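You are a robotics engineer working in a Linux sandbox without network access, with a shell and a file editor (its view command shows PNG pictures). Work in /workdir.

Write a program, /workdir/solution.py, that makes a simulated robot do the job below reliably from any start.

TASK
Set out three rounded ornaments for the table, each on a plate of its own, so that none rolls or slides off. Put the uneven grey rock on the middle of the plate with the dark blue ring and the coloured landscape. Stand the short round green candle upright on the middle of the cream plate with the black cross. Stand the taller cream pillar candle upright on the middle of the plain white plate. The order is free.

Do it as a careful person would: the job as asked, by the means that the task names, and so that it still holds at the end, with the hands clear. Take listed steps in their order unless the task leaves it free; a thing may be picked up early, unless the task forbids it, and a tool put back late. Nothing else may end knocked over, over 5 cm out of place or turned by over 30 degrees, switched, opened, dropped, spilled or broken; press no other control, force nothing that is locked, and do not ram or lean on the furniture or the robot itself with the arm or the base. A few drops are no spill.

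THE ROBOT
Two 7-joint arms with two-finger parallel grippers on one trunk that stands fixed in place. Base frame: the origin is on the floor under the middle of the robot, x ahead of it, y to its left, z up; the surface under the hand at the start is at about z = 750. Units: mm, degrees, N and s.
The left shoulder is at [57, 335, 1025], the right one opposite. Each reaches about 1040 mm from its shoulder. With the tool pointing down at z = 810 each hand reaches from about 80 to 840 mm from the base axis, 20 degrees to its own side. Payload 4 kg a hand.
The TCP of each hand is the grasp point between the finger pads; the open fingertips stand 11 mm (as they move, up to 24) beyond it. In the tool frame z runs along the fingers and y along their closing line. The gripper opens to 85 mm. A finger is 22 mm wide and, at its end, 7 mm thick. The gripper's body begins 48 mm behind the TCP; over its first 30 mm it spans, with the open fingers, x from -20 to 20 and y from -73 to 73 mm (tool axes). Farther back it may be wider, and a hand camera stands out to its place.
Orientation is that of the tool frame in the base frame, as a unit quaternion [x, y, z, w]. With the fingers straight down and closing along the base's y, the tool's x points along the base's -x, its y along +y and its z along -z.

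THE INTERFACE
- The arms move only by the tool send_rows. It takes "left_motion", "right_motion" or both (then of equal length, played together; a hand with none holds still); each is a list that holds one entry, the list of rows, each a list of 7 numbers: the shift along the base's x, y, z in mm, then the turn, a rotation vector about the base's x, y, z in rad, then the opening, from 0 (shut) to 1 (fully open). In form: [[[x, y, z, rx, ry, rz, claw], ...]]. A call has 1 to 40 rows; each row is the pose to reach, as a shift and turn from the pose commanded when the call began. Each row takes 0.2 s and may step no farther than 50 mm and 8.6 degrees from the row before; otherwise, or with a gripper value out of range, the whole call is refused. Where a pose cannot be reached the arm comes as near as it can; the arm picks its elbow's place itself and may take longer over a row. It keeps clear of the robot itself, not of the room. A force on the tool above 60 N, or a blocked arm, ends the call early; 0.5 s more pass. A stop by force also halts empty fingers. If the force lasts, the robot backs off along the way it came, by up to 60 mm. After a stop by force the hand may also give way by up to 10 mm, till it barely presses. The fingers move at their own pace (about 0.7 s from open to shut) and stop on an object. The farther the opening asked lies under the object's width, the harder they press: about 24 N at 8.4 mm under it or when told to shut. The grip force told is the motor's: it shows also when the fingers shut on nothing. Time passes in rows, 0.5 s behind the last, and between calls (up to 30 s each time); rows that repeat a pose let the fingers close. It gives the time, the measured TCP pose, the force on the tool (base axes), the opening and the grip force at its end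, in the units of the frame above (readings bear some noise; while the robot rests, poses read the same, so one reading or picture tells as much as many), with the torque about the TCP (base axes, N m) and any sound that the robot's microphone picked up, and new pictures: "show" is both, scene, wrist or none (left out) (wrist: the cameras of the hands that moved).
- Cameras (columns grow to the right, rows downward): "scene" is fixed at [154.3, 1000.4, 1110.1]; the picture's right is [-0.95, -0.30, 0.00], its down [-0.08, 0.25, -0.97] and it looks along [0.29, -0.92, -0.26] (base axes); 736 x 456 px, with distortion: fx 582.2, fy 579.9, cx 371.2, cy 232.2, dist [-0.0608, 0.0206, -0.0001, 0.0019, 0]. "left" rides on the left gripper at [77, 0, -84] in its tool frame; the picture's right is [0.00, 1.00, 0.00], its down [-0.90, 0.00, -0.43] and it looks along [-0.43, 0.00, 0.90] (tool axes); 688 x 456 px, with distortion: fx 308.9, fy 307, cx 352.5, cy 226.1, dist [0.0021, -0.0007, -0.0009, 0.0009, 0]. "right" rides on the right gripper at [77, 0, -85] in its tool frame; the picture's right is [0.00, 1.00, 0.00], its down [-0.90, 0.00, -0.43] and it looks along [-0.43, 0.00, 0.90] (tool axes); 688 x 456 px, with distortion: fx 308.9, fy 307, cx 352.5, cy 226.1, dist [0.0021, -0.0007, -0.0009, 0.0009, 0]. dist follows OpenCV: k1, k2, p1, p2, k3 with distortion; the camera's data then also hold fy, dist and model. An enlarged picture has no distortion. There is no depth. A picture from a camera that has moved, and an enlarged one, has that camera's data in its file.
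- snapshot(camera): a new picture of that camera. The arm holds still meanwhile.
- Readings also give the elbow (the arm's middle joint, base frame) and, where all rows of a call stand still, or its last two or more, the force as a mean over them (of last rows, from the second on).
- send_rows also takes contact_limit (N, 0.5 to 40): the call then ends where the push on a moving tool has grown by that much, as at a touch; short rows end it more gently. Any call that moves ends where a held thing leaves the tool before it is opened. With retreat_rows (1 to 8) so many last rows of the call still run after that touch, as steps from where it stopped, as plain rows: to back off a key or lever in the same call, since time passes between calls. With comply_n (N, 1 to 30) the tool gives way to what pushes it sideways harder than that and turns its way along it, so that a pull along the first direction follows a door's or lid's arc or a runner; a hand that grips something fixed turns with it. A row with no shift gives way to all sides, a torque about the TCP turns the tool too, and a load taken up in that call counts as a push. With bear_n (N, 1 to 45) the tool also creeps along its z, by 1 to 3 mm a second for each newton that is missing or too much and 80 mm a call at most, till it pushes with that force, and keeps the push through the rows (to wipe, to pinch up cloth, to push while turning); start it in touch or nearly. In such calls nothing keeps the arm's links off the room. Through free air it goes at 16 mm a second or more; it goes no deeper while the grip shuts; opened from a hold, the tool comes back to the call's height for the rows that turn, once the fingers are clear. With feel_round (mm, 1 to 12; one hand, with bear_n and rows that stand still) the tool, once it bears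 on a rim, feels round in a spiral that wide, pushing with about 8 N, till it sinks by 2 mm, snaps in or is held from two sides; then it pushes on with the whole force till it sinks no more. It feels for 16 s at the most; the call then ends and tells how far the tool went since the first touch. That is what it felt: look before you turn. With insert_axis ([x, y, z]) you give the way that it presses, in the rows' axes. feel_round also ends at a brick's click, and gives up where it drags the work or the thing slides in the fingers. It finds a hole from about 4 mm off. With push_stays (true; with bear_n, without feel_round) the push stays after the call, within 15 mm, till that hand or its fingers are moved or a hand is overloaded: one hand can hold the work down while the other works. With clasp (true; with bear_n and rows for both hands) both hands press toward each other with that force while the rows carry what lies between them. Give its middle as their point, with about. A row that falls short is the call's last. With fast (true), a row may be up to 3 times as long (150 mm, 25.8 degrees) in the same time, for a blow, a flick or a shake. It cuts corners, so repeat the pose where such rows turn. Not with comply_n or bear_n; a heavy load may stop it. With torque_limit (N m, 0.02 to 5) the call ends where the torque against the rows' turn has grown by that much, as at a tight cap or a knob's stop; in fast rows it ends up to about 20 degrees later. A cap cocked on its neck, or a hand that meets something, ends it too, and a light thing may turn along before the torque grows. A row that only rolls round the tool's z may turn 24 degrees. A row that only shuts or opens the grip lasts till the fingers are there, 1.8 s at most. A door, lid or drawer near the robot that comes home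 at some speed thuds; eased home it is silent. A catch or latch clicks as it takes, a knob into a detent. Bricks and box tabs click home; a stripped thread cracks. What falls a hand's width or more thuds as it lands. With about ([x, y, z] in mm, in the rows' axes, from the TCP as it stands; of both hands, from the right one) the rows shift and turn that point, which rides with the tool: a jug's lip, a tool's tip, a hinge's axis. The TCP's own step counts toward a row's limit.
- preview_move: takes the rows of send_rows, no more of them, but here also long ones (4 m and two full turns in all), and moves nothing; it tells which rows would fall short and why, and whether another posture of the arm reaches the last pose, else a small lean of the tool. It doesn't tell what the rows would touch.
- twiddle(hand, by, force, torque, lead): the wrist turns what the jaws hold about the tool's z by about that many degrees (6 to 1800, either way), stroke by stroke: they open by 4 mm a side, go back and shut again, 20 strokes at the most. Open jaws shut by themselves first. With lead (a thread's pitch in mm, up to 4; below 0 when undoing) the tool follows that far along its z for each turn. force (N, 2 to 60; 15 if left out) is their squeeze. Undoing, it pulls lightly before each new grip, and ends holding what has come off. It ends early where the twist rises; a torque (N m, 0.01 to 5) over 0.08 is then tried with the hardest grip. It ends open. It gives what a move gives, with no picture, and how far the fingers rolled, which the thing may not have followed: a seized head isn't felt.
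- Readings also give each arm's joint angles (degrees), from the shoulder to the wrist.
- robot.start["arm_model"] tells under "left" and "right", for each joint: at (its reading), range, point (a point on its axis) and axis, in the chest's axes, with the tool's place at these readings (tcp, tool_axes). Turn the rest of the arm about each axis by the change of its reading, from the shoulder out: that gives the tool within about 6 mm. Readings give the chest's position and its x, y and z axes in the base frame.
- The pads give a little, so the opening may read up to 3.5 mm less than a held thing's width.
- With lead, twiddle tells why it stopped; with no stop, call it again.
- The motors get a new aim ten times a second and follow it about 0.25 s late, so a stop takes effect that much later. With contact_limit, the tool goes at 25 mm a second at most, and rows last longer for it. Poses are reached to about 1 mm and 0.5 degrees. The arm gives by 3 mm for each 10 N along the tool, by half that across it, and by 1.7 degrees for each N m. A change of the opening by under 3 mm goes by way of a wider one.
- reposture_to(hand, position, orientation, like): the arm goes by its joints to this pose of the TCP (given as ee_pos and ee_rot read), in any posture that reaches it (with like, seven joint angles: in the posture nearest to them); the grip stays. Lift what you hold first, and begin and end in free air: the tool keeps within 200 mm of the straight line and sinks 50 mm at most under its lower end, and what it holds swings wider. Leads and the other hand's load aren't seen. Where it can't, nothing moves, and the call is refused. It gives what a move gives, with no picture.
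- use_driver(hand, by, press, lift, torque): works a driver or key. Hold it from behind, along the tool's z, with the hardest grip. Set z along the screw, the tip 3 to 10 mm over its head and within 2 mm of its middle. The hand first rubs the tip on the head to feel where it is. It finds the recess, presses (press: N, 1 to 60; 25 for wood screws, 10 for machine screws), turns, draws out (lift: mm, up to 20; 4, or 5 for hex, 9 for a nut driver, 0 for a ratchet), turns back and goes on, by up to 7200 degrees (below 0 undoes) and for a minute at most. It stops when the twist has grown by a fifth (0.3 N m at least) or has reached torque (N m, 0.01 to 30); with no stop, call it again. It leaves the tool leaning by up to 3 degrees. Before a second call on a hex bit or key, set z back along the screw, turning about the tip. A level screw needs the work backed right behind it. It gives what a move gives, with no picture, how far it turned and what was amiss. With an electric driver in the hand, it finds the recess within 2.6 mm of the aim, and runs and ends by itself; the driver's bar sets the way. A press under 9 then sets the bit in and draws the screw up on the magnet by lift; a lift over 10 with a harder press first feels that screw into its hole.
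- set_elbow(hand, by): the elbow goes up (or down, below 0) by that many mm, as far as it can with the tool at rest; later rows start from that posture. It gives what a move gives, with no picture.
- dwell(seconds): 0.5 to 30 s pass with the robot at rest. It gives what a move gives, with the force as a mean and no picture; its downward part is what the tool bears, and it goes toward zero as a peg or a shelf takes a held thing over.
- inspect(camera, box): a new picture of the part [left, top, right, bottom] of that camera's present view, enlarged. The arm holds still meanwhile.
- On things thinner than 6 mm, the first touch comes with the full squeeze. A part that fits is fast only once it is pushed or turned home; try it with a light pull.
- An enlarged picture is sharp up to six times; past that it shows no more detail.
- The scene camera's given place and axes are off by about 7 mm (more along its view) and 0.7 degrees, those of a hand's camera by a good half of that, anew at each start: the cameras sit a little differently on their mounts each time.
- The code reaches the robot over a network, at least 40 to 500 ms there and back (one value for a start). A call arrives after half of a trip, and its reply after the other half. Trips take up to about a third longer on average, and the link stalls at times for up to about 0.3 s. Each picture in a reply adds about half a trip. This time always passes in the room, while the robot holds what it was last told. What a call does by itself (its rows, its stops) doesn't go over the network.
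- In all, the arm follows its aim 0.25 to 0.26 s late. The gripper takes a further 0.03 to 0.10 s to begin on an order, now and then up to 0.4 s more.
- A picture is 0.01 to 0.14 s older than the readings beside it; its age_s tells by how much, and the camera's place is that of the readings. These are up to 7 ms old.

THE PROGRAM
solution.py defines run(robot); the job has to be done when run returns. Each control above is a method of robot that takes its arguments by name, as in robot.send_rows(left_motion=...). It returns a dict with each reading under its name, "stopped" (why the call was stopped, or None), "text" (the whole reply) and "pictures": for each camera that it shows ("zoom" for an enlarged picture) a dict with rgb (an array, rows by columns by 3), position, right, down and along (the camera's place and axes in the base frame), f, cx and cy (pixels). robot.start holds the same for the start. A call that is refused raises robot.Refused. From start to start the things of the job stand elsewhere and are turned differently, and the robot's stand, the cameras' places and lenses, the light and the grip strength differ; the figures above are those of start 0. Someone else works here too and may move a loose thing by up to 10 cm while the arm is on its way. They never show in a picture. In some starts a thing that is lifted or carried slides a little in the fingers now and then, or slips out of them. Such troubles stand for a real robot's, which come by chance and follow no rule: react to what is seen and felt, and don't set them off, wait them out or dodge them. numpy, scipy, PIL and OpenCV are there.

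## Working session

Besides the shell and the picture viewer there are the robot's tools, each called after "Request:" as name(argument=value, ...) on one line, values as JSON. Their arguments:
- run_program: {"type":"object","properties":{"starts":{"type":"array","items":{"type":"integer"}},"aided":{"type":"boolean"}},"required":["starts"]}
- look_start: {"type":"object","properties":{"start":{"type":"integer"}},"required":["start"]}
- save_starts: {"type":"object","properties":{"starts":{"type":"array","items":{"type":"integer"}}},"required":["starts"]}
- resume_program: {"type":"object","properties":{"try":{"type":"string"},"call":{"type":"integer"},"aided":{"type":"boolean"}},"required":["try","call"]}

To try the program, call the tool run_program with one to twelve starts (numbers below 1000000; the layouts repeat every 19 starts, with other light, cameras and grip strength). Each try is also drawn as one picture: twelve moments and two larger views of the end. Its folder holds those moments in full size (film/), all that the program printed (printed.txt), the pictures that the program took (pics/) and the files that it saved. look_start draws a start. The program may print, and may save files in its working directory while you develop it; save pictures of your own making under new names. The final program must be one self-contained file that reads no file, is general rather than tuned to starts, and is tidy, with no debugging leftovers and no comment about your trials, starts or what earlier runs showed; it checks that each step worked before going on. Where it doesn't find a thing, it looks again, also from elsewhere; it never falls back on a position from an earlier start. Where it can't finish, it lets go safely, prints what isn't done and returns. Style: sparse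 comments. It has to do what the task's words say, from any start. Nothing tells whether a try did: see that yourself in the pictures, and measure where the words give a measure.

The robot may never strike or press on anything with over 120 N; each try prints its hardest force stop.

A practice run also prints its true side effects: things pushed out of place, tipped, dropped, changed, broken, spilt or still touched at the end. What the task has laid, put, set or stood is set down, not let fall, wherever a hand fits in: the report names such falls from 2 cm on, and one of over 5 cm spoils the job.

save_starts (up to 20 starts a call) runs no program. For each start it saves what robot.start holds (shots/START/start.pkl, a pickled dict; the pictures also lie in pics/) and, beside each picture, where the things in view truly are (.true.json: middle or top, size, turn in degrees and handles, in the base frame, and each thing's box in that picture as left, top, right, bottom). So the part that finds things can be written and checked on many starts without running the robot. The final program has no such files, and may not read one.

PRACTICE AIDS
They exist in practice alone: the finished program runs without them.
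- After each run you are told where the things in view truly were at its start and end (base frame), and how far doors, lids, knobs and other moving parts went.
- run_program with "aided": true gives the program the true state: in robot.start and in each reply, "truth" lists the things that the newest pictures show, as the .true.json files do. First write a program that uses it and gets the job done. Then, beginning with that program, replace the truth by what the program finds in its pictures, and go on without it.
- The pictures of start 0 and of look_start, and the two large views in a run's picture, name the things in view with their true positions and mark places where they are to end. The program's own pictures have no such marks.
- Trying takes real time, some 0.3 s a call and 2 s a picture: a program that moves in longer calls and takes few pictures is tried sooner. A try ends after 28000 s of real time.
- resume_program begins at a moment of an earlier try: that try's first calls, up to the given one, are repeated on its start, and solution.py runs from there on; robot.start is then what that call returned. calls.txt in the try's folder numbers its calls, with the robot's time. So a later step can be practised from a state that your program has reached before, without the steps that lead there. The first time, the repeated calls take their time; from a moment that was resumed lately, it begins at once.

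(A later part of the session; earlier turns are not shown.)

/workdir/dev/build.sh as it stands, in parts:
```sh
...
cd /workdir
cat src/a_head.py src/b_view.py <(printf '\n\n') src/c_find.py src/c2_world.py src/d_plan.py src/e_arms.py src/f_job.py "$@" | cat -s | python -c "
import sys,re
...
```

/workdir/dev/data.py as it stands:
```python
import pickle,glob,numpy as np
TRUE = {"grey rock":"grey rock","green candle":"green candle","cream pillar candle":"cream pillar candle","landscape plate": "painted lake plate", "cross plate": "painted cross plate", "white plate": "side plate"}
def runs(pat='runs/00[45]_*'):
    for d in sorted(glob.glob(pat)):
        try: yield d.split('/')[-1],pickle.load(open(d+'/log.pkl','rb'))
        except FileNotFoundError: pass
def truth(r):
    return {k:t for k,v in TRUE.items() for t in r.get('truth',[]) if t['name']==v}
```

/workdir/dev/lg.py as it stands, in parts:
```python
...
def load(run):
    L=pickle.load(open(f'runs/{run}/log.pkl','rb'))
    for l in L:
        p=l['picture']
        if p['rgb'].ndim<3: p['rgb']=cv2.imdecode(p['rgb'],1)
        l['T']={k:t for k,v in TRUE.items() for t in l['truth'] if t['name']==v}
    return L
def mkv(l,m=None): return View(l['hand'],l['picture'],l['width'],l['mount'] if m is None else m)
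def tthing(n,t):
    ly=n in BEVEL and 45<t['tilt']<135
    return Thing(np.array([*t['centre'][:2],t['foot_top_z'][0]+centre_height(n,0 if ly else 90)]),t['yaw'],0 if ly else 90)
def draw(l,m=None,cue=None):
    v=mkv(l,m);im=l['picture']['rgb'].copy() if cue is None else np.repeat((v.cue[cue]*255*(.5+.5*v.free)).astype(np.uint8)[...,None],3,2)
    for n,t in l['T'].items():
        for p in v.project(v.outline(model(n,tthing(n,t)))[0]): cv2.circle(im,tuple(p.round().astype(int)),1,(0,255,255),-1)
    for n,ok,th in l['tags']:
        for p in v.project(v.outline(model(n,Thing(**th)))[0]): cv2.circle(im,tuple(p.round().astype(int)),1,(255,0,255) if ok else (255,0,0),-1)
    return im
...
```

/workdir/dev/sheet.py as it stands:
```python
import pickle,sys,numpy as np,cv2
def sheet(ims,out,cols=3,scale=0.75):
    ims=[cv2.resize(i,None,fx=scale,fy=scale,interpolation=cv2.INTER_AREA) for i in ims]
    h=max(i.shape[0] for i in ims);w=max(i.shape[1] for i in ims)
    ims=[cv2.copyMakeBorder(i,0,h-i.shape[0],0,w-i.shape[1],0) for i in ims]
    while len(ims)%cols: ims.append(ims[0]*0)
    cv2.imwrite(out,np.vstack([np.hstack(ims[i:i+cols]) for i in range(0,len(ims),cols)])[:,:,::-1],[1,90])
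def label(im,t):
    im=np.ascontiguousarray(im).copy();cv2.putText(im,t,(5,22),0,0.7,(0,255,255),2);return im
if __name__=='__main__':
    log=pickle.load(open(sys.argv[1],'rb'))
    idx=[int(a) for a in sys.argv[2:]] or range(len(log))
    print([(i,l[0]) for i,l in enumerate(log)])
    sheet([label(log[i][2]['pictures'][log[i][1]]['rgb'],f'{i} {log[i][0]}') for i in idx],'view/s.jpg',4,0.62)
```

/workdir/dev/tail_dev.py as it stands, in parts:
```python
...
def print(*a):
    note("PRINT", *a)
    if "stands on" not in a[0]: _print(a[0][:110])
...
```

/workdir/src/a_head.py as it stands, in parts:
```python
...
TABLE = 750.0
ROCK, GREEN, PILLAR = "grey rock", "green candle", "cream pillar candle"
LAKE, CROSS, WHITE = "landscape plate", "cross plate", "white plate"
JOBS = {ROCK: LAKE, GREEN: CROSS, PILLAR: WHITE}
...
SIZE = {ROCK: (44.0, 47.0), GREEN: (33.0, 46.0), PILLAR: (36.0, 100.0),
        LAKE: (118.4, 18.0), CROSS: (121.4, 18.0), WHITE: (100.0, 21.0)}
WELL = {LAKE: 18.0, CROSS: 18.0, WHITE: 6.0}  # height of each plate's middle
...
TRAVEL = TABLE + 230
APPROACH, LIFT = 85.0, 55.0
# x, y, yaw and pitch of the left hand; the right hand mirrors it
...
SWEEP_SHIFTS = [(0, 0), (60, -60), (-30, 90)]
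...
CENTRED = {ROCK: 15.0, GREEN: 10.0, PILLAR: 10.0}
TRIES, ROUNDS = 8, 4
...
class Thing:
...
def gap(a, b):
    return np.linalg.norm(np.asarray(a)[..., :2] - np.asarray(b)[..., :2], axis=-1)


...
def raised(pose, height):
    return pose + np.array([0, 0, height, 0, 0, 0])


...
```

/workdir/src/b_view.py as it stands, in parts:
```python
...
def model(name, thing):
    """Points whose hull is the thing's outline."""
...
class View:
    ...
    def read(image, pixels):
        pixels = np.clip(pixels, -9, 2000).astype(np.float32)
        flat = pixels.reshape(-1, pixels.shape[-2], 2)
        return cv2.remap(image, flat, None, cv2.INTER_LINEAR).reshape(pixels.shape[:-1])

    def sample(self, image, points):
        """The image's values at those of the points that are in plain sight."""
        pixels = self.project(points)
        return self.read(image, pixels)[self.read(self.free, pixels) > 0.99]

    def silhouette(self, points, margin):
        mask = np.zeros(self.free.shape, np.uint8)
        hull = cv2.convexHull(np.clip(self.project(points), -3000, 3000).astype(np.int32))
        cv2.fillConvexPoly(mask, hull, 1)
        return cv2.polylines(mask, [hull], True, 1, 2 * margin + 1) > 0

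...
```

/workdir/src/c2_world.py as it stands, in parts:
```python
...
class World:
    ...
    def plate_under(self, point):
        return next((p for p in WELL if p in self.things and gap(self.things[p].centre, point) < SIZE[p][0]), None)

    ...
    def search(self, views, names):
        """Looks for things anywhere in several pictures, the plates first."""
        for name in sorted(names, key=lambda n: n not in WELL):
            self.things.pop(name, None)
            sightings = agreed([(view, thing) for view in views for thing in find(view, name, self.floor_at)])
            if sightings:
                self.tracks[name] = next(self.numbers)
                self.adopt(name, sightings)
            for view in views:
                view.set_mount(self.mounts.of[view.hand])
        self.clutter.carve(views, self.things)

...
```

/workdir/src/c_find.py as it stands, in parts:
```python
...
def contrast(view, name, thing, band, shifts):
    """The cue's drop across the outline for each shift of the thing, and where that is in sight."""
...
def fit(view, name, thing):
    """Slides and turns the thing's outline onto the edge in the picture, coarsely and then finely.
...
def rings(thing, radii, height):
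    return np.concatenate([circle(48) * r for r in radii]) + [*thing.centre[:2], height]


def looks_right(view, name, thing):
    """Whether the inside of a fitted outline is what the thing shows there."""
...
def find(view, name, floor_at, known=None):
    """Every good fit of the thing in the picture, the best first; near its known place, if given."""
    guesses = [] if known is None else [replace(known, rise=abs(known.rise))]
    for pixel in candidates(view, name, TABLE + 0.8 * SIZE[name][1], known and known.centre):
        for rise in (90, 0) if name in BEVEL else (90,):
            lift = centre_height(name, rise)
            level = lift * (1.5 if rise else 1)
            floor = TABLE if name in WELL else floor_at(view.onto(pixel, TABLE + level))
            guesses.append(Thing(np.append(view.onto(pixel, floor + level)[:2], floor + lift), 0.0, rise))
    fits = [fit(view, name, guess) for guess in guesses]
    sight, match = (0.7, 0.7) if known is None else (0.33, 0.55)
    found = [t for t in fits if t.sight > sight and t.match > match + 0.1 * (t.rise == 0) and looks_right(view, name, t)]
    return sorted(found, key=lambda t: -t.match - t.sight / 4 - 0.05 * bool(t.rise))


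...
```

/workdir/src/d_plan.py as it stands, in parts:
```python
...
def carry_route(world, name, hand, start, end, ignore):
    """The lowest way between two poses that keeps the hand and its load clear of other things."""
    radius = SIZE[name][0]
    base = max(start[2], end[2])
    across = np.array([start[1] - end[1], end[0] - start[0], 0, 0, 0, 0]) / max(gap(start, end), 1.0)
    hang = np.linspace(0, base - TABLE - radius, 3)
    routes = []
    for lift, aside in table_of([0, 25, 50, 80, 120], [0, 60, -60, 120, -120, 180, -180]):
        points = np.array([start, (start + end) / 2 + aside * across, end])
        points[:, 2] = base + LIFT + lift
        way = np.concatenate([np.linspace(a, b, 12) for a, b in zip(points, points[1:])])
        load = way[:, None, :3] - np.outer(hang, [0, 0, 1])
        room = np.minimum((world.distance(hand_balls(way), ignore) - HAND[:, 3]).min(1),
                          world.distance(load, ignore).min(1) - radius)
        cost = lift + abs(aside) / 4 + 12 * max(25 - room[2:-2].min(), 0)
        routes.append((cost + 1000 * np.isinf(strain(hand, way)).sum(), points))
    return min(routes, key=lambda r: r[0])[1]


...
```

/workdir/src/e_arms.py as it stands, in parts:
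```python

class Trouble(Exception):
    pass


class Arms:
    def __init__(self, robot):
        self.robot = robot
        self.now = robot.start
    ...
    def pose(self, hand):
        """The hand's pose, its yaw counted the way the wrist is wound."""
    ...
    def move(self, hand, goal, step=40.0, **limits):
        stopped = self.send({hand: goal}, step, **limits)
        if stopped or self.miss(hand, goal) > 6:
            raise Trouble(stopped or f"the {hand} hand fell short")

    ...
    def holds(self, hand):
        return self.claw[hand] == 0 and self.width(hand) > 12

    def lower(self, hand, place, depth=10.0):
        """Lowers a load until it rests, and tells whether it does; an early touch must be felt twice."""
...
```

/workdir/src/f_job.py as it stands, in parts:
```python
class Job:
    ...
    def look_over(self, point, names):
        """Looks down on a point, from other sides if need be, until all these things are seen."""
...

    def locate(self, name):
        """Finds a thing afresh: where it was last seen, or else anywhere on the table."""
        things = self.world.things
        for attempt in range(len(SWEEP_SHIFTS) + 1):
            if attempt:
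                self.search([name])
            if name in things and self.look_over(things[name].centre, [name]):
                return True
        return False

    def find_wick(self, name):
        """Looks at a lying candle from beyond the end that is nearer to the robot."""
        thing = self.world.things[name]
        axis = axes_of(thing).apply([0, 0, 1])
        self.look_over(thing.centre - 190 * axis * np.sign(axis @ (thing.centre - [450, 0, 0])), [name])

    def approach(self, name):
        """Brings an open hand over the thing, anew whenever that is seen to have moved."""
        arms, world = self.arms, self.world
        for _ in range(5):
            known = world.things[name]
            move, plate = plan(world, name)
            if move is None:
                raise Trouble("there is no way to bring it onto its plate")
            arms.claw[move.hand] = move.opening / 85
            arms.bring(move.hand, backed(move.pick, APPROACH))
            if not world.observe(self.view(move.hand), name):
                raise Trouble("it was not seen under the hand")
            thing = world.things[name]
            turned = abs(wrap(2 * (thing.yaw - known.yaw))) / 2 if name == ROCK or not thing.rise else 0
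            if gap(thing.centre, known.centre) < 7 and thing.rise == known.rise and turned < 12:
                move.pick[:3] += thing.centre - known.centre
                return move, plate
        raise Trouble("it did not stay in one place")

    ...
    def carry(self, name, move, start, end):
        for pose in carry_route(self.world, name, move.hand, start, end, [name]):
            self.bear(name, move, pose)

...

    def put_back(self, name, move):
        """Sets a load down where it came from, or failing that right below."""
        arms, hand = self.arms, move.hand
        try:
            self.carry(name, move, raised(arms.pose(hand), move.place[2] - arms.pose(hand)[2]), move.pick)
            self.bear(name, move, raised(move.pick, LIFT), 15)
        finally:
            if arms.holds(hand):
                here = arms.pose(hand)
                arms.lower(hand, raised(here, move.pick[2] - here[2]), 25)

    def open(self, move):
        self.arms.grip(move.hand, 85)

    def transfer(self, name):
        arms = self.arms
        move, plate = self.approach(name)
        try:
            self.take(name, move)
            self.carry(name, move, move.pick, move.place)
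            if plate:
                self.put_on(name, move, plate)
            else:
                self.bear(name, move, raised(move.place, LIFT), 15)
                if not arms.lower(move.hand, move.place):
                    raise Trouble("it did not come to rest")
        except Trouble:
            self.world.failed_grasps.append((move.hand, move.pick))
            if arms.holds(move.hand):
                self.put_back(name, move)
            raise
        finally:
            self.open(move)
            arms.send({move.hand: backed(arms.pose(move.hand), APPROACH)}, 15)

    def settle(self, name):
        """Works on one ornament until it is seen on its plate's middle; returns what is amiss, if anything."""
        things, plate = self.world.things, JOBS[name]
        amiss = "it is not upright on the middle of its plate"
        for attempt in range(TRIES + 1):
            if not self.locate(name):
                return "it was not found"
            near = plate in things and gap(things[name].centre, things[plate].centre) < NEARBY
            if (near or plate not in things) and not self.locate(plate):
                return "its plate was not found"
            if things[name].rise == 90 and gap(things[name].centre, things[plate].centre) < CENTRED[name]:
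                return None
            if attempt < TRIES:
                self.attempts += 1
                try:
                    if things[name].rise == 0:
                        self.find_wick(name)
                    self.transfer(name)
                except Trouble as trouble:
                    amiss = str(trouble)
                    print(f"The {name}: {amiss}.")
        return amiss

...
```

```bash
cd /workdir && grep -h "touch" runs/004_*/printed.txt runs/005_*/notes.txt runs/003*/printed.txt | cut -c1-48 | awk '{gsub(/[\[\]]/," ");printf "%s ",$4}'; echo; grep -h "lower" runs/006*/notes.txt | awk '{gsub(/[\[\]]/," ");printf "%s ",$6}'; echo; grep -H "TROUBLE\|left the tool" runs/00[2345]*/printed.txt runs/005_*/notes.txt runs/006*/notes.txt | cut -c1-260 | head -12; grep -v "truth" runs/004_start0/printed.txt | cut -c1-130 | head -40
```

```text
0.7 3.6 9.9 1.3 7.9 1.4 0.1 0.3 0.6 1. 0.1 1.3 0.3 -0.1 -0.4 1.4 1.1 0.3 0.4 2.9 1.6 0.3 2.3 11.1 32.1 1. 0.9 0.4 1.2 5.2 6.4 0.4 1.9 0.5 8.5 2.6 1. 1.3 -0.7 2.2 2.5 1.4 1.5 
-0.3 -0.1 -0.1 -0.1 0. 1.1 0.6 0.9 0.6 0.5 0.6 0.7 0.7 0.6 0.7 0.6 1.2 1.2 1. 1.1 1.1 1.1 1. 1. 0.2 0.4 0.1 0.8 0.5 1. 0.6 -0.3 5.8 1.7 1.6 -0.3 1.8 0.2 0.3 
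runs/002_start0/printed.txt:left goal [529.   66.  848.  -29.4  29.9   0. ] err [ 0.6 -0.3  1.3 -0.   0.1 -0. ] q [20.7, 32.1, -11.8, 116.5, 74.0, 6.3, -71.9] F [0.5, -0.1, 0.4] w 0.0 stopped in row 7 (left hand): the held thing left the tool; the commanded po
runs/002_start0/printed.txt:left goal [360.  497.  900.   29.1   0.    0. ] err [ 0.1  0.  -0.2 -0.3  0.3  0.2] q [-61.9, 21.7, -42.2, 117.1, 19.9, 48.0, -20.7] F [0.0, 0.7, -1.1] w 0.0 stopped in row 7 (left hand): the held thing left the tool; the commanded 
runs/003_start0/printed.txt:left goal [529.5  66.4 827.3 -29.3  29.8  -0. ] err [-0.8 -0.4  0.8  0.  -0.1 -0. ] q [34.0, 34.0, 6.6, 117.7, 71.3, -3.8, -72.5] F [0.7, -0.3, 2.6] w 0.1 stopped in row 14 (left hand): the held thing left the tool; the commanded po
runs/003_start0/printed.txt:left goal [529.   67.  847.3 -29.3  29.8  -0. ] err [-1.  -1.3 -1.   0.  -0.1  0.2] q [22.0, 32.2, -10.4, 116.7, 75.2, 6.1, -73.8] F [0.0, 0.5, -0.3] w 0.0 stopped in row 7 (left hand): the held thing left the tool; the commanded po
runs/004_start0/printed.txt:TROUBLE green candle stopped in row 6 (right hand): the held thing left the tool; the commanded pose is now the measured one [ 380.  441. 1080.   -0.   10.   -0.]
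runs/004_start0/printed.txt:TROUBLE green candle stopped in row 6 (right hand): the held thing left the tool; the commanded pose is now the measured one [ 380.  441. 1081.    0.   10.    0.]
plan grey rock landscape plate right 27 [ 732. -332.  777.   64.   -5.    0.] [ 353. -298.  795.    6.   -5.    0.]
width 39.0
route [[ 732. -332.  850.   64.   -5.    0.]
 [ 543. -315.  850.   35.   -5.    0.]
 [ 353. -298.  850.    6.   -5.    0.]]
touch [-0.1  0.1  0.7  0.2  0.1  0. ] [0.7, -0.9, -2.3] 38.9 stopped in row 22 (right hand): the force on the tool changed by as m
plan green candle cross plate right 28 [529.  66. 776.  40.  20.   0.] [802. -93. 794.  18.  20.   0.]
width 67.5
route [[529.  66. 849.  40.  20.   0.]
 [666. -14. 849.  29.  20.   0.]
 [802. -93. 849.  18.  20.   0.]]
TROUBLE green candle stopped in row 6 (right hand): the held thing left the tool; the commanded pose is now the measured one [ 380
plan green candle cross plate right 28 [528.  67. 776.  40.  20.   0.] [802. -93. 794.  18.  20.   0.]
width 67.2
route [[528.  67. 849.  40.  20.   0.]
 [665. -13. 849.  29.  20.   0.]
 [802. -93. 849.  18.  20.   0.]]
TROUBLE green candle stopped in row 6 (right hand): the held thing left the tool; the commanded pose is now the measured one [ 380
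plan green candle cross plate right 28 [527.  67. 776.  40.  20.   0.] [802. -93. 794.  18.  20.   0.]
width 67.3
route [[527.  67. 849.  40.  20.   0.]
 [664. -13. 849.  29.  20.   0.]
 [802. -93. 849.  18.  20.   0.]]
touch [ 0.6 -0.8  3.6 -0.1  0.1 -0.3] [0.3, -0.2, -0.5] 67.3 stopped in row 21 (right hand): the force on the tool changed by as m
plan cream pillar candle white plate left 13 [360. 497. 830.  29.   0.   0.] [432. 298. 836.  -5.   0.   0.]
width 71.5
route [[360. 497. 891.  29.   0.   0.]
 [396. 398. 891.  12.   0.   0.]
 [432. 298. 891.  -5.   0.   0.]]
touch [ 0.2  0.3  9.9  0.1 -0.1  0.2] [-0.6, -0.2, -3.3] 71.3 stopped in row 19 (left hand): the force on the tool changed by as m
```

```bash
cd /workdir && python - <<'E'
def sub(p,*pairs):
    s=open(p).read()
    for a,b in pairs:
        assert a in s,(p,a)
        s=s.replace(a,b)
    open(p,'w').write(s)
sub('src/a_head.py',('APPROACH, LIFT = 85.0, 55.0','APPROACH, LIFT, SAG = 85.0, 47.0, 15.0'))
sub('src/d_plan.py',('base - TABLE - radius, 3)','base - TABLE - radius + SAG, 3)'),('[0, 25, 50, 80, 120]','[0, 10, 25, 50, 80, 120]'))
sub('src/c_find.py',('''    sight, match = (0.7, 0.7) if known is None else (0.33, 0.55)
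    found = [t for t in fits if t.sight > sight and t.match > match + 0.1 * (t.rise == 0) and looks_right(view, name, t)]
''','''    sight, match = (0.7, 0.72 if name in WELL else 0.65) if known is None else (0.33, 0.55)
    found = [t for t in fits if t.sight > sight and t.match > match + 0.12 * (t.rise == 0) and looks_right(view, name, t)]
'''))
sub('src/c2_world.py',('            self.things.pop(name, None)\n',''))
sub('src/e_arms.py',('class Trouble(Exception):\n    pass\n','''class Trouble(Exception):
    """A step did not work."""


class Stuck(Trouble):
    """Trying again at once would not help."""
'''))
s=open('src/f_job.py').read()
a=s.index('    def locate');b=s.index('    def find_wick')
s=s[:a]+'''    def locate(self, name):
        """Finds an ornament afresh, with its plate if it is on that: where last seen, or else anywhere."""
        things, plate = self.world.things, JOBS[name]
        for attempt in range(len(SWEEP_SHIFTS) + 1):
            if attempt:
                self.search([name, plate])
            if name in things and plate in things:
                on_plate = self.world.plate_under(things[name].centre) == plate
                if self.look_over(things[name].centre, [plate, name] if on_plate else [name]):
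                    return True
        return False

'''+s[b:]
a=s.index('    def put_back');b=s.index('    def open')
s=s[:a]+'''    def put_back(self, name, move):
        """Sets a load down where it came from, or failing that right below."""
        arms, hand = self.arms, move.hand
        with suppress(Trouble):
            here = arms.pose(hand)
            if gap(here, move.pick) > 20:
                self.carry(name, move, raised(here, move.place[2] - here[2]), move.pick)
        if arms.holds(hand):
            here = arms.pose(hand)
            arms.lower(hand, raised(here, move.pick[2] - here[2]), 25)

'''+s[b:]
a=s.index('    def settle');b=s.index('    def run')
s=s[:a]+'''    def settle(self, name):
        """Works on one ornament until it is seen on its plate's middle; returns what is amiss, if anything."""
        things, plate = self.world.things, JOBS[name]
        for tries_left in range(TRIES, -1, -1):
            if not self.locate(name):
                return "it was not found" if plate in things else "its plate was not found"
            if things[name].rise == 90 and gap(things[name].centre, things[plate].centre) < CENTRED[name]:
                return None
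            if not tries_left:
                return "it does not stand on the middle of its plate"
            try:
                if things[name].rise == 0:
                    self.find_wick(name)
                self.transfer(name)
            except Stuck as reason:
                return str(reason)
            except Trouble as trouble:
                print(f"The {name}: {trouble}.")

'''+s[b:]
open('src/f_job.py','w').write(s)
sub('src/f_job.py',('raise Trouble("there is no way','raise Stuck("there is no way'),
 ('''        move, plate = self.approach(name)
''','''        move, plate = self.approach(name)
        self.attempts += 1
'''))
E
dev/build.sh dev/tail_dev.py
cat > dev/rep.py <<'E'
import sys,re,glob,numpy as np
E={}
for d in sorted(glob.glob(f'runs/{sys.argv[1]}_*')):
    L=open(d+'/notes.txt').read().splitlines();o=[]
    for l in L:
        m=re.match(r'\[\d+\] (see \d+|search) (\w+).* rise (-?\d+) m ([\d.]+) s ([\d.]+)(?: ERR ([\d.]+))?',l)
        if m:
            e=float(m[6] or 0);E.setdefault(m[2],[]).append((e,float(m[4])))
            if e>(8 if m[2]=='grey' else 4.5) or m[3]!='90' or float(m[4])<.72: o.append(l[:130])
        elif re.search('MISSED|STOP|NONE|lower False',l) or ('PRINT' in l and 'stands on' not in l): o.append(l[:130])
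        elif ' route ' in l and not re.search('aside 0 lift (47|57)',l): o.append(re.sub(r'\[ *\d+\..*\]','',l))
        elif ' plan ' in l and (int(re.search(r'(?:left|right) (\d+)',l)[1])>60 or 'None' in l): o.append(l[:150])
    print(d[5:],L[-1].split()[0],'plans',sum(' plan ' in l for l in L),'grips',sum(bool(re.search('grip \w+ 0',l)) for l in L))
    for l in o[:int(sys.argv[2]) if len(sys.argv)>2 else 8]: print('   ',l)
print({k:np.percentile(np.array(v)[:,0],[50,90]).round(1).tolist() for k,v in E.items()})
E
```

```text
1039 solution.py
```

Request:
run_program(starts=[19,0,27,28,30,33], aided=true)

```text
start 19: the program ran to its end; ended at 160 s after 90 calls; force stops 0; side effects: none; picture: runs/008_start19/film.png
truly, at the start (base frame, mm): grey rock middle [732.0, -332.0, 773.0], turned 64.0 degrees; painted lake plate middle [353.0, -298.0, 759.0], turned -99.0 degrees; green candle middle [529.0, 66.0, 776.0], turned 72.0 degrees; painted cross plate middle [802.0, -93.0, 759.0], turned 178.0 degrees; cream pillar candle middle [360.0, 497.0, 804.0], turned 0.0 degrees; side plate middle [432.0, 298.0, 760.0], turned -111.0 degrees; mug middle [650.0, 400.0, 797.0], turned -160.0 degrees; gas knob middle [698.0, -478.0, 789.0], turned to 0.0 degrees (shut 0.0, open 120.0); teaspoon middle [590.0, 530.0, 757.0], turned -10.0 degrees; mug middle [800.0, 380.0, 797.0], turned 150.0 degrees
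truly, at the end (base frame, mm): grey rock middle [352.0, -298.0, 791.0], turned 23.0 degrees; painted lake plate middle [353.0, -298.0, 759.0], turned -99.0 degrees; green candle middle [801.0, -93.0, 794.0], turned 49.0 degrees; painted cross plate middle [802.0, -93.0, 759.0], turned 178.0 degrees; cream pillar candle middle [432.0, 298.0, 810.0], turned 10.0 degrees; side plate middle [432.0, 298.0, 760.0], turned -111.0 degrees; paper towel middle [521.0, -584.0, 753.0], its own corners [[638.0, -554.0, 752.0], [442.0, -505.0, 760.0], [410.0, -615.0, 751.0], [614.0, -665.0, 751.0]], 93% lying open; smoked plastic grounds cup middle [359.0, -671.0, 778.0], turned 172.0 degrees; black chamber stand middle [538.0, -614.0, 786.0], turned 180.0 degrees; bamboo stirring paddle middle [577.0, -596.0, 772.0], turned 142.0 degrees; black coffee scoop middle [470.0, -680.0, 756.0], turned 142.0 degrees; mug middle [650.0, 400.0, 797.0], turned -160.0 degrees; teaspoon middle [590.0, 530.0, 757.0], turned -10.0 degrees; gas knob middle [698.0, -478.0, 789.0], turned to 0.0 degrees (shut 0.0, open 120.0); butane burner middle [693.0, -515.0, 792.0], turned 171.0 degrees
truly, parts that move: gas knob turns from 0 (shut) to 120 (open) degrees: 0 at the start, 0 to 0 on the way, 0 at the end; igniter button slides from 0 (shut) to 4 (open) mm: -0 at the start, -0 to -0 on the way, -0 at the end

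start 0: the program ran to its end; ended at 155 s after 90 calls; force stops 0; side effects: none; picture: runs/008_start0/film.png
truly, at the start (base frame, mm): grey rock middle [732.0, -332.0, 773.0], turned 64.0 degrees; painted lake plate middle [353.0, -298.0, 759.0], turned -99.0 degrees; green candle middle [529.0, 66.0, 776.0], turned 72.0 degrees; painted cross plate middle [802.0, -93.0, 759.0], turned 178.0 degrees; cream pillar candle middle [360.0, 497.0, 804.0], turned 0.0 degrees; side plate middle [432.0, 298.0, 760.0], turned -111.0 degrees; mug middle [650.0, 400.0, 797.0], turned -160.0 degrees; teaspoon middle [590.0, 530.0, 757.0], turned -10.0 degrees; gas knob middle [698.0, -478.0, 789.0], turned to 0.0 degrees (shut 0.0, open 120.0); mug middle [800.0, 380.0, 797.0], turned 150.0 degrees
truly, at the end (base frame, mm): grey rock middle [353.0, -298.0, 791.0], turned 23.0 degrees; painted lake plate middle [353.0, -298.0, 759.0], turned -99.0 degrees; green candle middle [800.0, -92.0, 794.0], turned 49.0 degrees; painted cross plate middle [802.0, -93.0, 759.0], turned 178.0 degrees; cream pillar candle middle [432.0, 300.0, 810.0], turned -80.0 degrees; side plate middle [432.0, 298.0, 760.0], turned -111.0 degrees; paper towel middle [521.0, -584.0, 753.0], its own corners [[638.0, -554.0, 752.0], [442.0, -505.0, 760.0], [410.0, -615.0, 751.0], [614.0, -665.0, 751.0]], 93% lying open; smoked plastic grounds cup middle [359.0, -671.0, 778.0], turned 172.0 degrees; black chamber stand middle [538.0, -614.0, 786.0], turned 180.0 degrees; bamboo stirring paddle middle [577.0, -596.0, 772.0], turned 142.0 degrees; black coffee scoop middle [470.0, -680.0, 756.0], turned 142.0 degrees; mug middle [650.0, 400.0, 797.0], turned -160.0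 degrees; teaspoon middle [590.0, 530.0, 757.0], turned -10.0 degrees; gas knob middle [698.0, -478.0, 789.0], turned to 0.0 degrees (shut 0.0, open 120.0); butane burner middle [693.0, -515.0, 792.0], turned 171.0 degrees
truly, parts that move: gas knob turns from 0 (shut) to 120 (open) degrees: 0 at the start, 0 to 0 on the way, 0 at the end; igniter button slides from 0 (shut) to 4 (open) mm: -0 at the start, -0 to -0 on the way, -0 at the end

start 27: the program ran to its end; ended at 212 s after 102 calls; force stops 0; side effects: none; picture: runs/008_start27/film.png
truly, at the start (base frame, mm): grey rock middle [837.0, -388.0, 773.0], turned -63.0 degrees; painted lake plate middle [468.0, -346.0, 759.0], turned -174.0 degrees; green candle middle [732.0, 206.0, 776.0], turned -59.0 degrees; painted cross plate middle [790.0, -82.0, 759.0], turned -36.0 degrees; cream pillar candle middle [407.0, 444.0, 804.0], turned 49.0 degrees; side plate middle [423.0, 83.0, 760.0], turned -135.0 degrees; smoked plastic grounds cup middle [409.0, -721.0, 778.0], turned 172.0 degrees; black coffee scoop middle [520.0, -730.0, 756.0], turned 142.0 degrees; black chamber stand middle [588.0, -664.0, 786.0], turned 180.0 degrees; paper towel middle [571.0, -634.0, 753.0], its own corners [[688.0, -604.0, 752.0], [492.0, -555.0, 760.0], [460.0, -665.0, 751.0], [664.0, -715.0, 751.0]], 93% lying open; bamboo stirring paddle middle [627.0, -646.0, 772.0], turned 142.0 degrees; mug middle [700.0, 350.0, 797.0], turned -160.0 degrees; igniter button middle [737.0, -598.0, 795.0], slid to -0.0 (shut 0.0, open 4.0); teaspoon middle [640.0, 480.0, 757.0], turned -10.0 degrees; butane burner middle [743.0, -565.0, 792.0], turned 171.0 degrees; gas knob middle [748.0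, -528.0, 789.0], turned to 0.0 degrees (shut 0.0, open 120.0)
truly, at the end (base frame, mm): grey rock middle [469.0, -345.0, 791.0], turned -2.0 degrees; painted lake plate middle [468.0, -346.0, 759.0], turned -174.0 degrees; green candle middle [790.0, -82.0, 794.0], turned -92.0 degrees; painted cross plate middle [790.0, -82.0, 759.0], turned -36.0 degrees; cream pillar candle middle [425.0, 82.0, 810.0], turned -5.0 degrees; side plate middle [423.0, 83.0, 760.0], turned -135.0 degrees; smoked plastic grounds cup middle [409.0, -721.0, 778.0], turned 172.0 degrees; paper towel middle [571.0, -634.0, 753.0], its own corners [[688.0, -604.0, 752.0], [492.0, -555.0, 760.0], [460.0, -665.0, 751.0], [664.0, -715.0, 751.0]], 93% lying open; teaspoon middle [640.0, 480.0, 757.0], turned -10.0 degrees; black chamber stand middle [588.0, -664.0, 786.0], turned 180.0 degrees; bamboo stirring paddle middle [627.0, -646.0, 772.0], turned 142.0 degrees; black coffee scoop middle [520.0, -730.0, 756.0], turned 142.0 degrees; mug middle [700.0, 350.0, 797.0], turned -160.0 degrees
truly, parts that move: igniter button slides from 0 (shut) to 4 (open) mm: -0 at the start, -0 to -0 on the way, -0 at the end; gas knob turns from 0 (shut) to 120 (open) degrees: 0 at the start, 0 to 0 on the way, 0 at the end
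The green candle: stopped in row 6 (left hand): the held thing left the tool; the commanded pose is now the me

start 28: the program ran to its end; ended at 165 s after 92 calls; force stops 0; side effects: none; picture: runs/008_start28/film.png
truly, at the start (base frame, mm): grey rock middle [690.0, -357.0, 773.0], turned -36.0 degrees; painted lake plate middle [421.0, -349.0, 759.0], turned 108.0 degrees; green candle middle [567.0, 209.0, 776.0], turned 17.0 degrees; painted cross plate middle [855.0, 56.0, 759.0], turned 95.0 degrees; cream pillar candle middle [385.0, 316.0, 804.0], turned -30.0 degrees; side plate middle [376.0, 39.0, 760.0], turned 178.0 degrees; mug middle [700.0, 350.0, 797.0], turned -160.0 degrees; teaspoon middle [640.0, 480.0, 757.0], turned -10.0 degrees; mug middle [850.0, 330.0, 797.0], turned 150.0 degrees
truly, at the end (base frame, mm): grey rock middle [419.0, -348.0, 791.0], turned 14.0 degrees; painted lake plate middle [421.0, -349.0, 759.0], turned 108.0 degrees; green candle middle [856.0, 57.0, 794.0], turned 8.0 degrees; painted cross plate middle [855.0, 56.0, 759.0], turned 95.0 degrees; cream pillar candle middle [374.0, 39.0, 810.0], turned -70.0 degrees; side plate middle [376.0, 39.0, 760.0], turned 178.0 degrees; smoked plastic grounds cup middle [409.0, -721.0, 778.0], turned 172.0 degrees; paper towel middle [571.0, -634.0, 753.0], its own corners [[688.0, -604.0, 752.0], [492.0, -555.0, 760.0], [460.0, -665.0, 751.0], [664.0, -715.0, 751.0]], 93% lying open; teaspoon middle [640.0, 480.0, 757.0], turned -10.0 degrees; black chamber stand middle [588.0, -664.0, 786.0], turned 180.0 degrees; black coffee scoop middle [520.0, -730.0, 756.0], turned 142.0 degrees; bamboo stirring paddle middle [627.0, -646.0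, 772.0], turned 142.0 degrees
truly, parts that move: gas knob turns from 0 (shut) to 120 (open) degrees: 0 at the start, 0 to 0 on the way, 0 at the end; igniter button slides from 0 (shut) to 4 (open) mm: -0 at the start, -0 to -0 on the way, -0 at the end

start 30: the program ran to its end; ended at 193 s after 90 calls; force stops 0; side effects: none; picture: runs/008_start30/film.png
truly, at the start (base frame, mm): grey rock middle [527.0, -505.0, 773.0], turned 142.0 degrees; painted lake plate middle [377.0, -278.0, 759.0], turned 132.0 degrees; green candle middle [721.0, 183.0, 776.0], turned -53.0 degrees; painted cross plate middle [771.0, -125.0, 759.0], turned 118.0 degrees; cream pillar candle middle [351.0, 371.0, 804.0], turned -152.0 degrees; side plate middle [404.0, 39.0, 760.0], turned 109.0 degrees; mug middle [650.0, 350.0, 797.0], turned -160.0 degrees; mug middle [800.0, 330.0, 797.0], turned 150.0 degrees; teaspoon middle [590.0, 480.0, 757.0], turned -10.0 degrees; gas knob middle [698.0, -528.0, 789.0], turned to 0.0 degrees (shut 0.0, open 120.0)
truly, at the end (base frame, mm): grey rock middle [375.0, -278.0, 791.0], turned 146.0 degrees; painted lake plate middle [377.0, -278.0, 759.0], turned 132.0 degrees; green candle middle [771.0, -126.0, 794.0], turned -74.0 degrees; painted cross plate middle [771.0, -125.0, 759.0], turned 118.0 degrees; cream pillar candle middle [402.0, 40.0, 810.0], turned 163.0 degrees; side plate middle [404.0, 39.0, 760.0], turned 109.0 degrees; teaspoon middle [590.0, 480.0, 757.0], turned -10.0 degrees; paper towel middle [521.0, -634.0, 753.0], its own corners [[638.0, -604.0, 752.0], [442.0, -555.0, 760.0], [410.0, -665.0, 751.0], [614.0, -715.0, 751.0]], 93% lying open; mug middle [650.0,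 350.0, 797.0], turned -160.0 degrees; bamboo stirring paddle middle [577.0, -646.0, 772.0], turned 142.0 degrees; black chamber stand middle [538.0, -664.0, 786.0], turned 180.0 degrees; smoked plastic grounds cup middle [359.0, -721.0, 778.0], turned 172.0 degrees; black coffee scoop middle [470.0, -730.0, 756.0], turned 142.0 degrees; gas knob middle [698.0, -528.0, 789.0], turned to 0.0 degrees (shut 0.0, open 120.0); igniter button middle [687.0, -597.0, 795.0], slid to -0.0 (shut 0.0, open 4.0)
truly, parts that move: gas knob turns from 0 (shut) to 120 (open) degrees: 0 at the start, 0 to 0 on the way, 0 at the end; igniter button slides from 0 (shut) to 4 (open) mm: -0 at the start, -0 to -0 on the way, -0 at the end; dial turns from 0 (shut) to 355 (open) degrees: 0 at the start, 0 to 0 on the way, 0 at the end

start 33: the program ran to its end; ended at 374 s after 208 calls; force stops 0; side effects: none; picture: runs/008_start33/film.png
truly, at the start (base frame, mm): grey rock middle [698.0, -207.0, 773.0], turned -9.0 degrees; painted lake plate middle [323.0, -377.0, 759.0], turned 48.0 degrees; green candle middle [523.0, -49.0, 776.0], turned -61.0 degrees; painted cross plate middle [755.0, 68.0, 759.0], turned -91.0 degrees; cream pillar candle middle [344.0, 253.0, 804.0], turned 99.0 degrees; side plate middle [304.0, 35.0, 760.0], turned 114.0 degrees; mug middle [600.0, 350.0, 797.0], turned -160.0 degrees; mug middle [750.0, 330.0, 797.0], turned 150.0 degrees; gas knob middle [649.0, -528.0, 789.0], turned to 0.0 degrees (shut 0.0, open 120.0); teaspoon middle [540.0, 480.0, 757.0], turned -10.0 degrees; butane burner middle [643.0, -565.0, 792.0], turned 171.0 degrees; igniter button middle [638.0, -597.0, 795.0], slid to -0.0 (shut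 0.0, open 4.0); bamboo stirring paddle middle [527.0, -646.0, 772.0], turned 142.0 degrees
truly, at the end (base frame, mm): grey rock middle [321.0, -375.0, 791.0], turned 8.0 degrees; painted lake plate middle [323.0, -377.0, 759.0], turned 48.0 degrees; green candle middle [755.0, 69.0, 794.0], turned -62.0 degrees; painted cross plate middle [755.0, 68.0, 759.0], turned -91.0 degrees; cream pillar candle middle [304.0, 35.0, 810.0], turned 63.0 degrees; side plate middle [304.0, 35.0, 760.0], turned 114.0 degrees; teaspoon middle [540.0, 480.0, 757.0], turned -10.0 degrees; mug middle [600.0, 350.0, 797.0], turned -160.0 degrees; paper towel middle [471.0, -633.0, 753.0], its own corners [[588.0, -604.0, 752.0], [392.0, -555.0, 760.0], [361.0, -665.0, 751.0], [564.0, -715.0, 751.0]], 93% lying open; bamboo stirring paddle middle [527.0, -646.0, 772.0], turned 142.0 degrees; black chamber stand middle [488.0, -664.0, 786.0], turned -180.0 degrees; gas knob middle [649.0, -528.0, 789.0], turned to 0.0 degrees (shut 0.0, open 120.0); igniter button middle [638.0, -597.0, 795.0], slid to -0.0 (shut 0.0, open 4.0); black coffee scoop middle [420.0, -730.0, 756.0], turned 142.0 degrees; smoked plastic grounds cup middle [309.0, -721.0, 778.0], turned 172.0 degrees; butane burner middle [643.0, -565.0, 792.0], turned 171.0 degrees
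truly, parts that move: gas knob turns from 0 (shut) to 120 (open) degrees: 0 at the start, 0 to 0 on the way, 0 at the end; igniter button slides from 0 (shut) to 4 (open) mm: -0 at the start, -0 to -0 on the way, -0 at the end; dial turns from 0 (shut) to 355 (open) degrees: 0 at the start, 0 to 0 on the way, 0 at the end
The green candle: it could not be centred over its plate.
The green candle: it could not be centred over its plate.
The green candle: it could not be centred over its plate.
```

```bash
cd /workdir && python -W ignore dev/rep.py 008
```

```text
008_start0 [155] plans 3 grips 3
    [118] route  aside 0 lift 72
008_start19 [160] plans 3 grips 3
    [56] see 12 landscape plate MISSED {'name': 'painted lake plate', 'centre': [353.0, -298.0, 759.0], 'size': [236.0, 236.0, 18.0], 
    [122] route  aside 0 lift 72
008_start27 [212] plans 4 grips 4
    [68] see 12 landscape plate MISSED {'name': 'painted lake plate', 'centre': [468.0, -346.0, 759.0], 'size': [236.0, 236.0, 18.0], 
    [76] see 13 grey rock [ 474.9 -338.3  791.5] yaw 193 rise 90 m 0.78 s 1.00 ERR 8.9 true yaw -2.0 tilt 0
    [96] STOP stopped in row 6 (left hand): the held thing left the tool; the commanded pose is now the measured one
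    [101] PRINT The green candle: stopped in row 6 (left hand): the held thing left the tool; the commanded pose is now the measured o
    [164] route  aside 0 lift 72
008_start28 [165] plans 3 grips 3
    [113] route  aside 60 lift 72
008_start30 [192] plans 3 grips 3
    [32] plan grey rock landscape plate right 65 [ 524. -503.  781.  -63.   30.   -5.] [ 375. -274.  799.  -51.   30.   -5.] 0.1s
    [48] route  aside 120 lift 57
    [75] see 13 grey rock [ 383.4 -283.5  791.5] yaw 153 rise 90 m 0.82 s 1.00 ERR 10.0 true yaw 146.0 tilt 0
    [144] route  aside 0 lift 72
    [176] see 26 grey rock [ 384.8 -284.7  791.5] yaw 153 rise 90 m 0.83 s 1.00 ERR 11.9 true yaw 146.0 tilt 0
008_start33 [374] plans 6 grips 6
    [88] see 17 cross plate MISSED {'name': 'painted cross plate', 'centre': [755.0, 68.0, 759.0], 'size': [253.0, 230.0, 18.0], 'yaw'
    [90] see 18 cross plate MISSED {'name': 'painted cross plate', 'centre': [755.0, 68.0, 759.0], 'size': [253.0, 230.0, 18.0], 'yaw'
    [92] see 19 cross plate MISSED {'name': 'painted cross plate', 'centre': [755.0, 68.0, 759.0], 'size': [253.0, 230.0, 18.0], 'yaw'
    [109] PRINT The green candle: it could not be centred over its plate.
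    [162] see 31 cross plate MISSED {'name': 'painted cross plate', 'centre': [755.0, 68.0, 759.0], 'size': [253.0, 230.0, 18.0], 'yaw
    [164] see 32 cross plate MISSED {'name': 'painted cross plate', 'centre': [755.0, 68.0, 759.0], 'size': [253.0, 230.0, 18.0], 'yaw
    [166] see 33 cross plate MISSED {'name': 'painted cross plate', 'centre': [755.0, 68.0, 759.0], 'size': [253.0, 230.0, 18.0], 'yaw
    [182] PRINT The green candle: it could not be centred over its plate.
{'grey': [2.2, 8.1], 'green': [0.7, 1.5], 'cream': [0.8, 1.1], 'landscape': [0.9, 1.5], 'cross': [0.8, 1.4], 'white': [0.8, 1.4]}
```

```bash
cd /workdir && grep -n "cross" runs/008_start33/notes.txt | cut -c1-120 | head -24; python - <<'E'
import sys;sys.path.insert(0,'dev')
from lg import *
L=load('008_start33');M=load('008_start30');N=load('008_start19')
sheet([label(draw(L[17]),'33/17'),draw(L[17],cue=CROSS),label(draw(L[19]),'33/19'),draw(L[19],cue=CROSS),label(draw(M[26]),'30/26'),draw(M[26],cue=ROCK),label(draw(N[12]),'19/12'),draw(N[12],cue=LAKE)],'view/s.jpg',4,.62)
for l in (L[17],L[19]):
    v=mkv(l);t=fit(v,CROSS,tthing(CROSS,l['T'][CROSS]));print(t,looks_right(v,CROSS,t))
E
```

```text
5:[16] search cross plate [756.5  69.1 759. ] yaw 90 rise 90 m 1.00 s 1.00 ERR 1.9 true yaw -91.0 tilt 0 views 3
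19:[64] plan green candle cross plate left 25 [523. -49. 777. -39.  10.   0.] [757.  69. 795. -21.  10.   0.] 0.1s
23:[88] see 17 cross plate MISSED {'name': 'painted cross plate', 'centre': [755.0, 68.0, 759.0], 'size': [253.0, 230.0,
24:[90] see 18 cross plate MISSED {'name': 'painted cross plate', 'centre': [755.0, 68.0, 759.0], 'size': [253.0, 230.0,
25:[92] see 19 cross plate MISSED {'name': 'painted cross plate', 'centre': [755.0, 68.0, 759.0], 'size': [253.0, 230.0,
31:[130] search cross plate [754.7  67.7 759. ] yaw 90 rise 90 m 1.00 s 1.00 ERR 0.4 true yaw -91.0 tilt 0 views 3
33:[139] plan green candle cross plate left 27 [522. -50. 777. -54.  10.   0.] [755.  68. 795. -21.  10.   0.] 0.2s
37:[162] see 31 cross plate MISSED {'name': 'painted cross plate', 'centre': [755.0, 68.0, 759.0], 'size': [253.0, 230.0
38:[164] see 32 cross plate MISSED {'name': 'painted cross plate', 'centre': [755.0, 68.0, 759.0], 'size': [253.0, 230.0
39:[166] see 33 cross plate MISSED {'name': 'painted cross plate', 'centre': [755.0, 68.0, 759.0], 'size': [253.0, 230.0
45:[204] search cross plate [754.6  68.9 759. ] yaw 90 rise 90 m 1.00 s 1.00 ERR 1.0 true yaw -91.0 tilt 0 views 3
47:[212] plan green candle cross plate left 29 [522. -49. 777.  -9.  10.   0.] [755.  69. 795. -21.  10.   0.] 0.1s
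51:[236] see 45 cross plate MISSED {'name': 'painted cross plate', 'centre': [755.0, 68.0, 759.0], 'size': [253.0, 230.0
52:[238] see 46 cross plate MISSED {'name': 'painted cross plate', 'centre': [755.0, 68.0, 759.0], 'size': [253.0, 230.0
53:[240] see 47 cross plate MISSED {'name': 'painted cross plate', 'centre': [755.0, 68.0, 759.0], 'size': [253.0, 230.0
59:[277] search cross plate [754.5  68.9 759. ] yaw 90 rise 90 m 1.00 s 1.00 ERR 1.0 true yaw -91.0 tilt 0 views 3
61:[285] plan green candle cross plate right 30 [521. -48. 777.  31.  20.   0.] [755.  69. 795.  30.  20.   0.] 0.1s
65:[303] see 59 cross plate [755.2  67.8 759. ] yaw 90 rise 90 m 1.00 s 0.53 ERR 0.2 true yaw -91.0 tilt 0
67:[309] see 60 cross plate [754.8  67.9 759. ] yaw 90 rise 90 m 1.00 s 0.53 ERR 0.2 true yaw -91.0 tilt 0
69:[322] see 61 cross plate [754.5  67.5 759. ] yaw 90 rise 90 m 1.00 s 1.00 ERR 0.7 true yaw -91.0 tilt 0
84:[367] see 69 cross plate [755.4  67.1 759. ] yaw 88 rise 90 m 1.00 s 1.00 ERR 1.0 true yaw -91.0 tilt 0
89:[374] PRINT The green candle stands on the cross plate.
Thing(centre=array([753.1,  68.8, 759. ]), yaw=-89.0, rise=90, match=np.float64(1.0), sight=np.float64(0.5972222222222222), ranged=False) False
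Thing(centre=array([753.5,  68.7, 759. ]), yaw=-88.0, rise=90, match=np.float64(0.8035714285714286), sight=np.float64(0.7777777777777778), ranged=True) False
```

View /workdir/view/s.jpg

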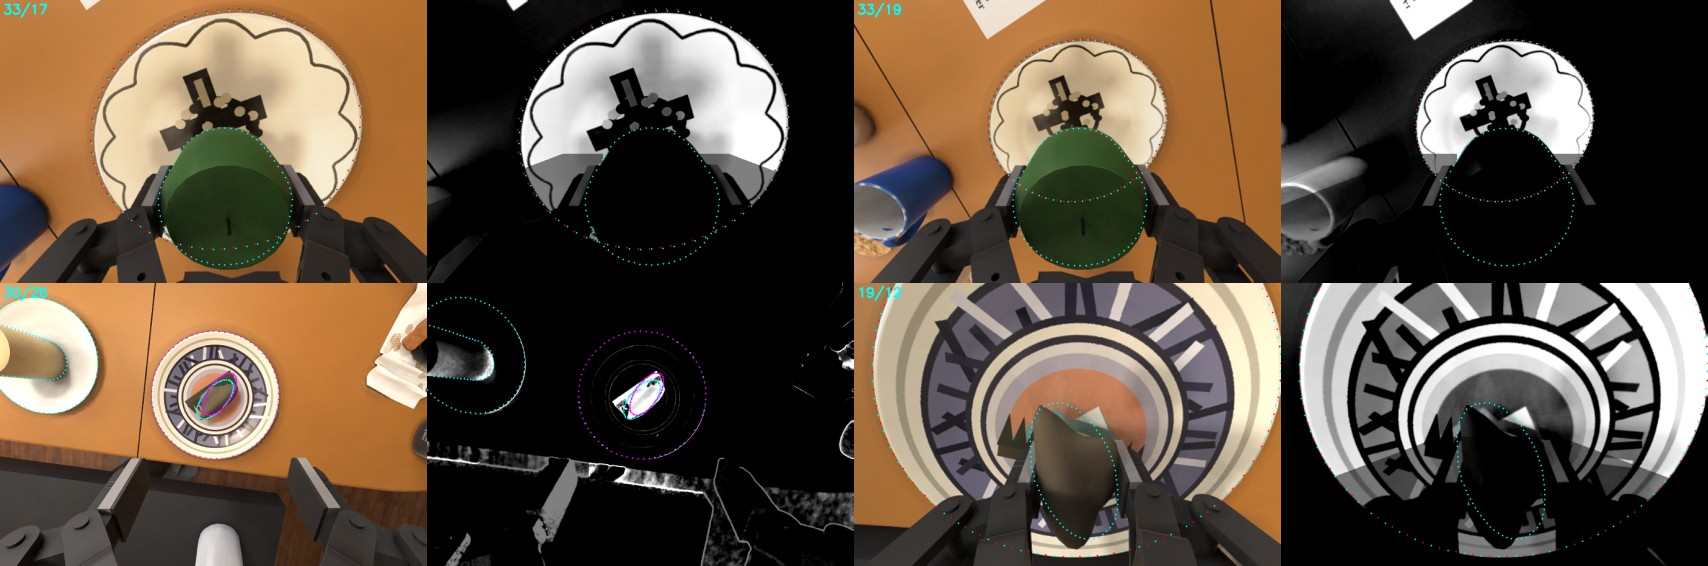

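```bash
cd /workdir && cat > dev/pat.py <<'E'
import sys;sys.path.insert(0,'dev')
from lg import *
from data import runs,truth
np.set_printoptions(precision=2)
TM=pickle.load(open('dev/truemounts.pkl','rb'))
def allviews():
    for run,log in runs():
        for tag,h,r in log: yield run,dict(hand=h,picture=r['pictures'][h],width={ROCK:72,LAKE:40,CROSS:68,WHITE:72}.get(tag,85),mount=TM[run,h],T=truth(r))
    for d in sorted(glob.glob('runs/0*/log.pkl')):
        run=d.split('/')[1]
        if run<'008': continue
        L=load(run);last={l['hand']:l['mount'] for l in L}
        for l in L: l['mount']=last[l['hand']];yield run,l
if __name__=='__main__':
  F={n:[] for n in WELL};R=[]
  for run,l in allviews():
    v=mkv(l);r,g,b=np.log(cv2.GaussianBlur(l['picture']['rgb'].astype(np.float32),(0,0),.7)+4).transpose(2,0,1);Y=g-b
    if ROCK in l['T']:
        th=tthing(ROCK,l['T'][ROCK]);s=v.sample(Y-(r-g),rings(th,(4,8),th.centre[2]+15));tb=(v.table>.9)&(v.free>0)&(r>4.7)
        if len(s)>90 and tb.sum()>500: R.append((np.median(s),np.median(Y[tb]),np.median((r-g)[tb]),np.median(v.sample(v.light,rings(th,(4,8),th.centre[2]+15)))))
    for o in JOBS:
        if o in l['T'] and l['width']<73 and np.linalg.norm(v.eye-l['T'][o]['centre'])<200:
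            p=model(o,Thing(np.array(l['T'][o]['centre']),l['T'][o]['yaw']));v.free[v.silhouette(np.vstack([p,p-[0,0,20]]),15)]=0
    for n in WELL:
        if n not in l['T']: continue
        th=tthing(n,l['T'][n])
        if contrast(v,n,th,3,np.zeros((1,3)))[1].mean()<.3: continue
        P=rings(th,(70,76,82),768);E=rings(th,(SIZE[n][0]-9,),768)
        by,ey=v.sample(Y,P),v.sample(Y,E);bl=v.sample(v.light,P)
        if len(by)<30 or len(ey)<10: continue
        F[n].append((np.median(ey)-np.median(by),np.median(np.abs(np.diff(bl))),np.median(v.sample(v.light,E))-np.median(bl),np.median(by)))
  for n in F: print(n,len(F[n]));print(np.percentile(F[n],[0,1,5,50,95,99,100],axis=0).T)
  R=np.array(R);A=np.column_stack([R[:,1:]-R[:,1:].mean(0),R[:,0]*0+1]);c=np.linalg.lstsq(A,R[:,0],rcond=None)[0]
  print(len(R),R.mean(0),R[:,0].std(),c,(A@c-R[:,0]).std(),np.percentile(R[:,0]-A@c,[0,100]))
E
python dev/pat.py
```

```text
landscape plate 145
[[ 0.03  0.07  0.08  0.17  0.28  0.28  0.29]
 [ 0.04  0.09  0.13  0.21  0.51  0.58  0.64]
 [ 0.07  0.08  0.34  0.72  0.89  1.    1.01]
 [-0.13 -0.12 -0.11 -0.01  0.09  0.11  0.11]]
cross plate 220
[[-0.14 -0.09 -0.04 -0.01  0.05  0.07  0.07]
 [ 0.    0.    0.    0.01  0.03  0.04  0.04]
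 [-0.19 -0.13 -0.12 -0.04  0.06  0.12  0.12]
 [ 0.    0.    0.03  0.19  0.24  0.25  0.26]]
white plate 203
[[-0.05 -0.03 -0.01 -0.    0.01  0.02  0.04]
 [ 0.    0.    0.    0.01  0.01  0.02  0.02]
 [-0.13 -0.06 -0.05 -0.    0.03  0.05  0.08]
 [-0.    0.    0.05  0.09  0.13  0.14  0.14]]
169 [ 0.08  0.66  0.43 -0.64] 0.022867251 [ 0.22 -0.53 -0.    0.08] 0.01797222 [-0.05  0.06]
```

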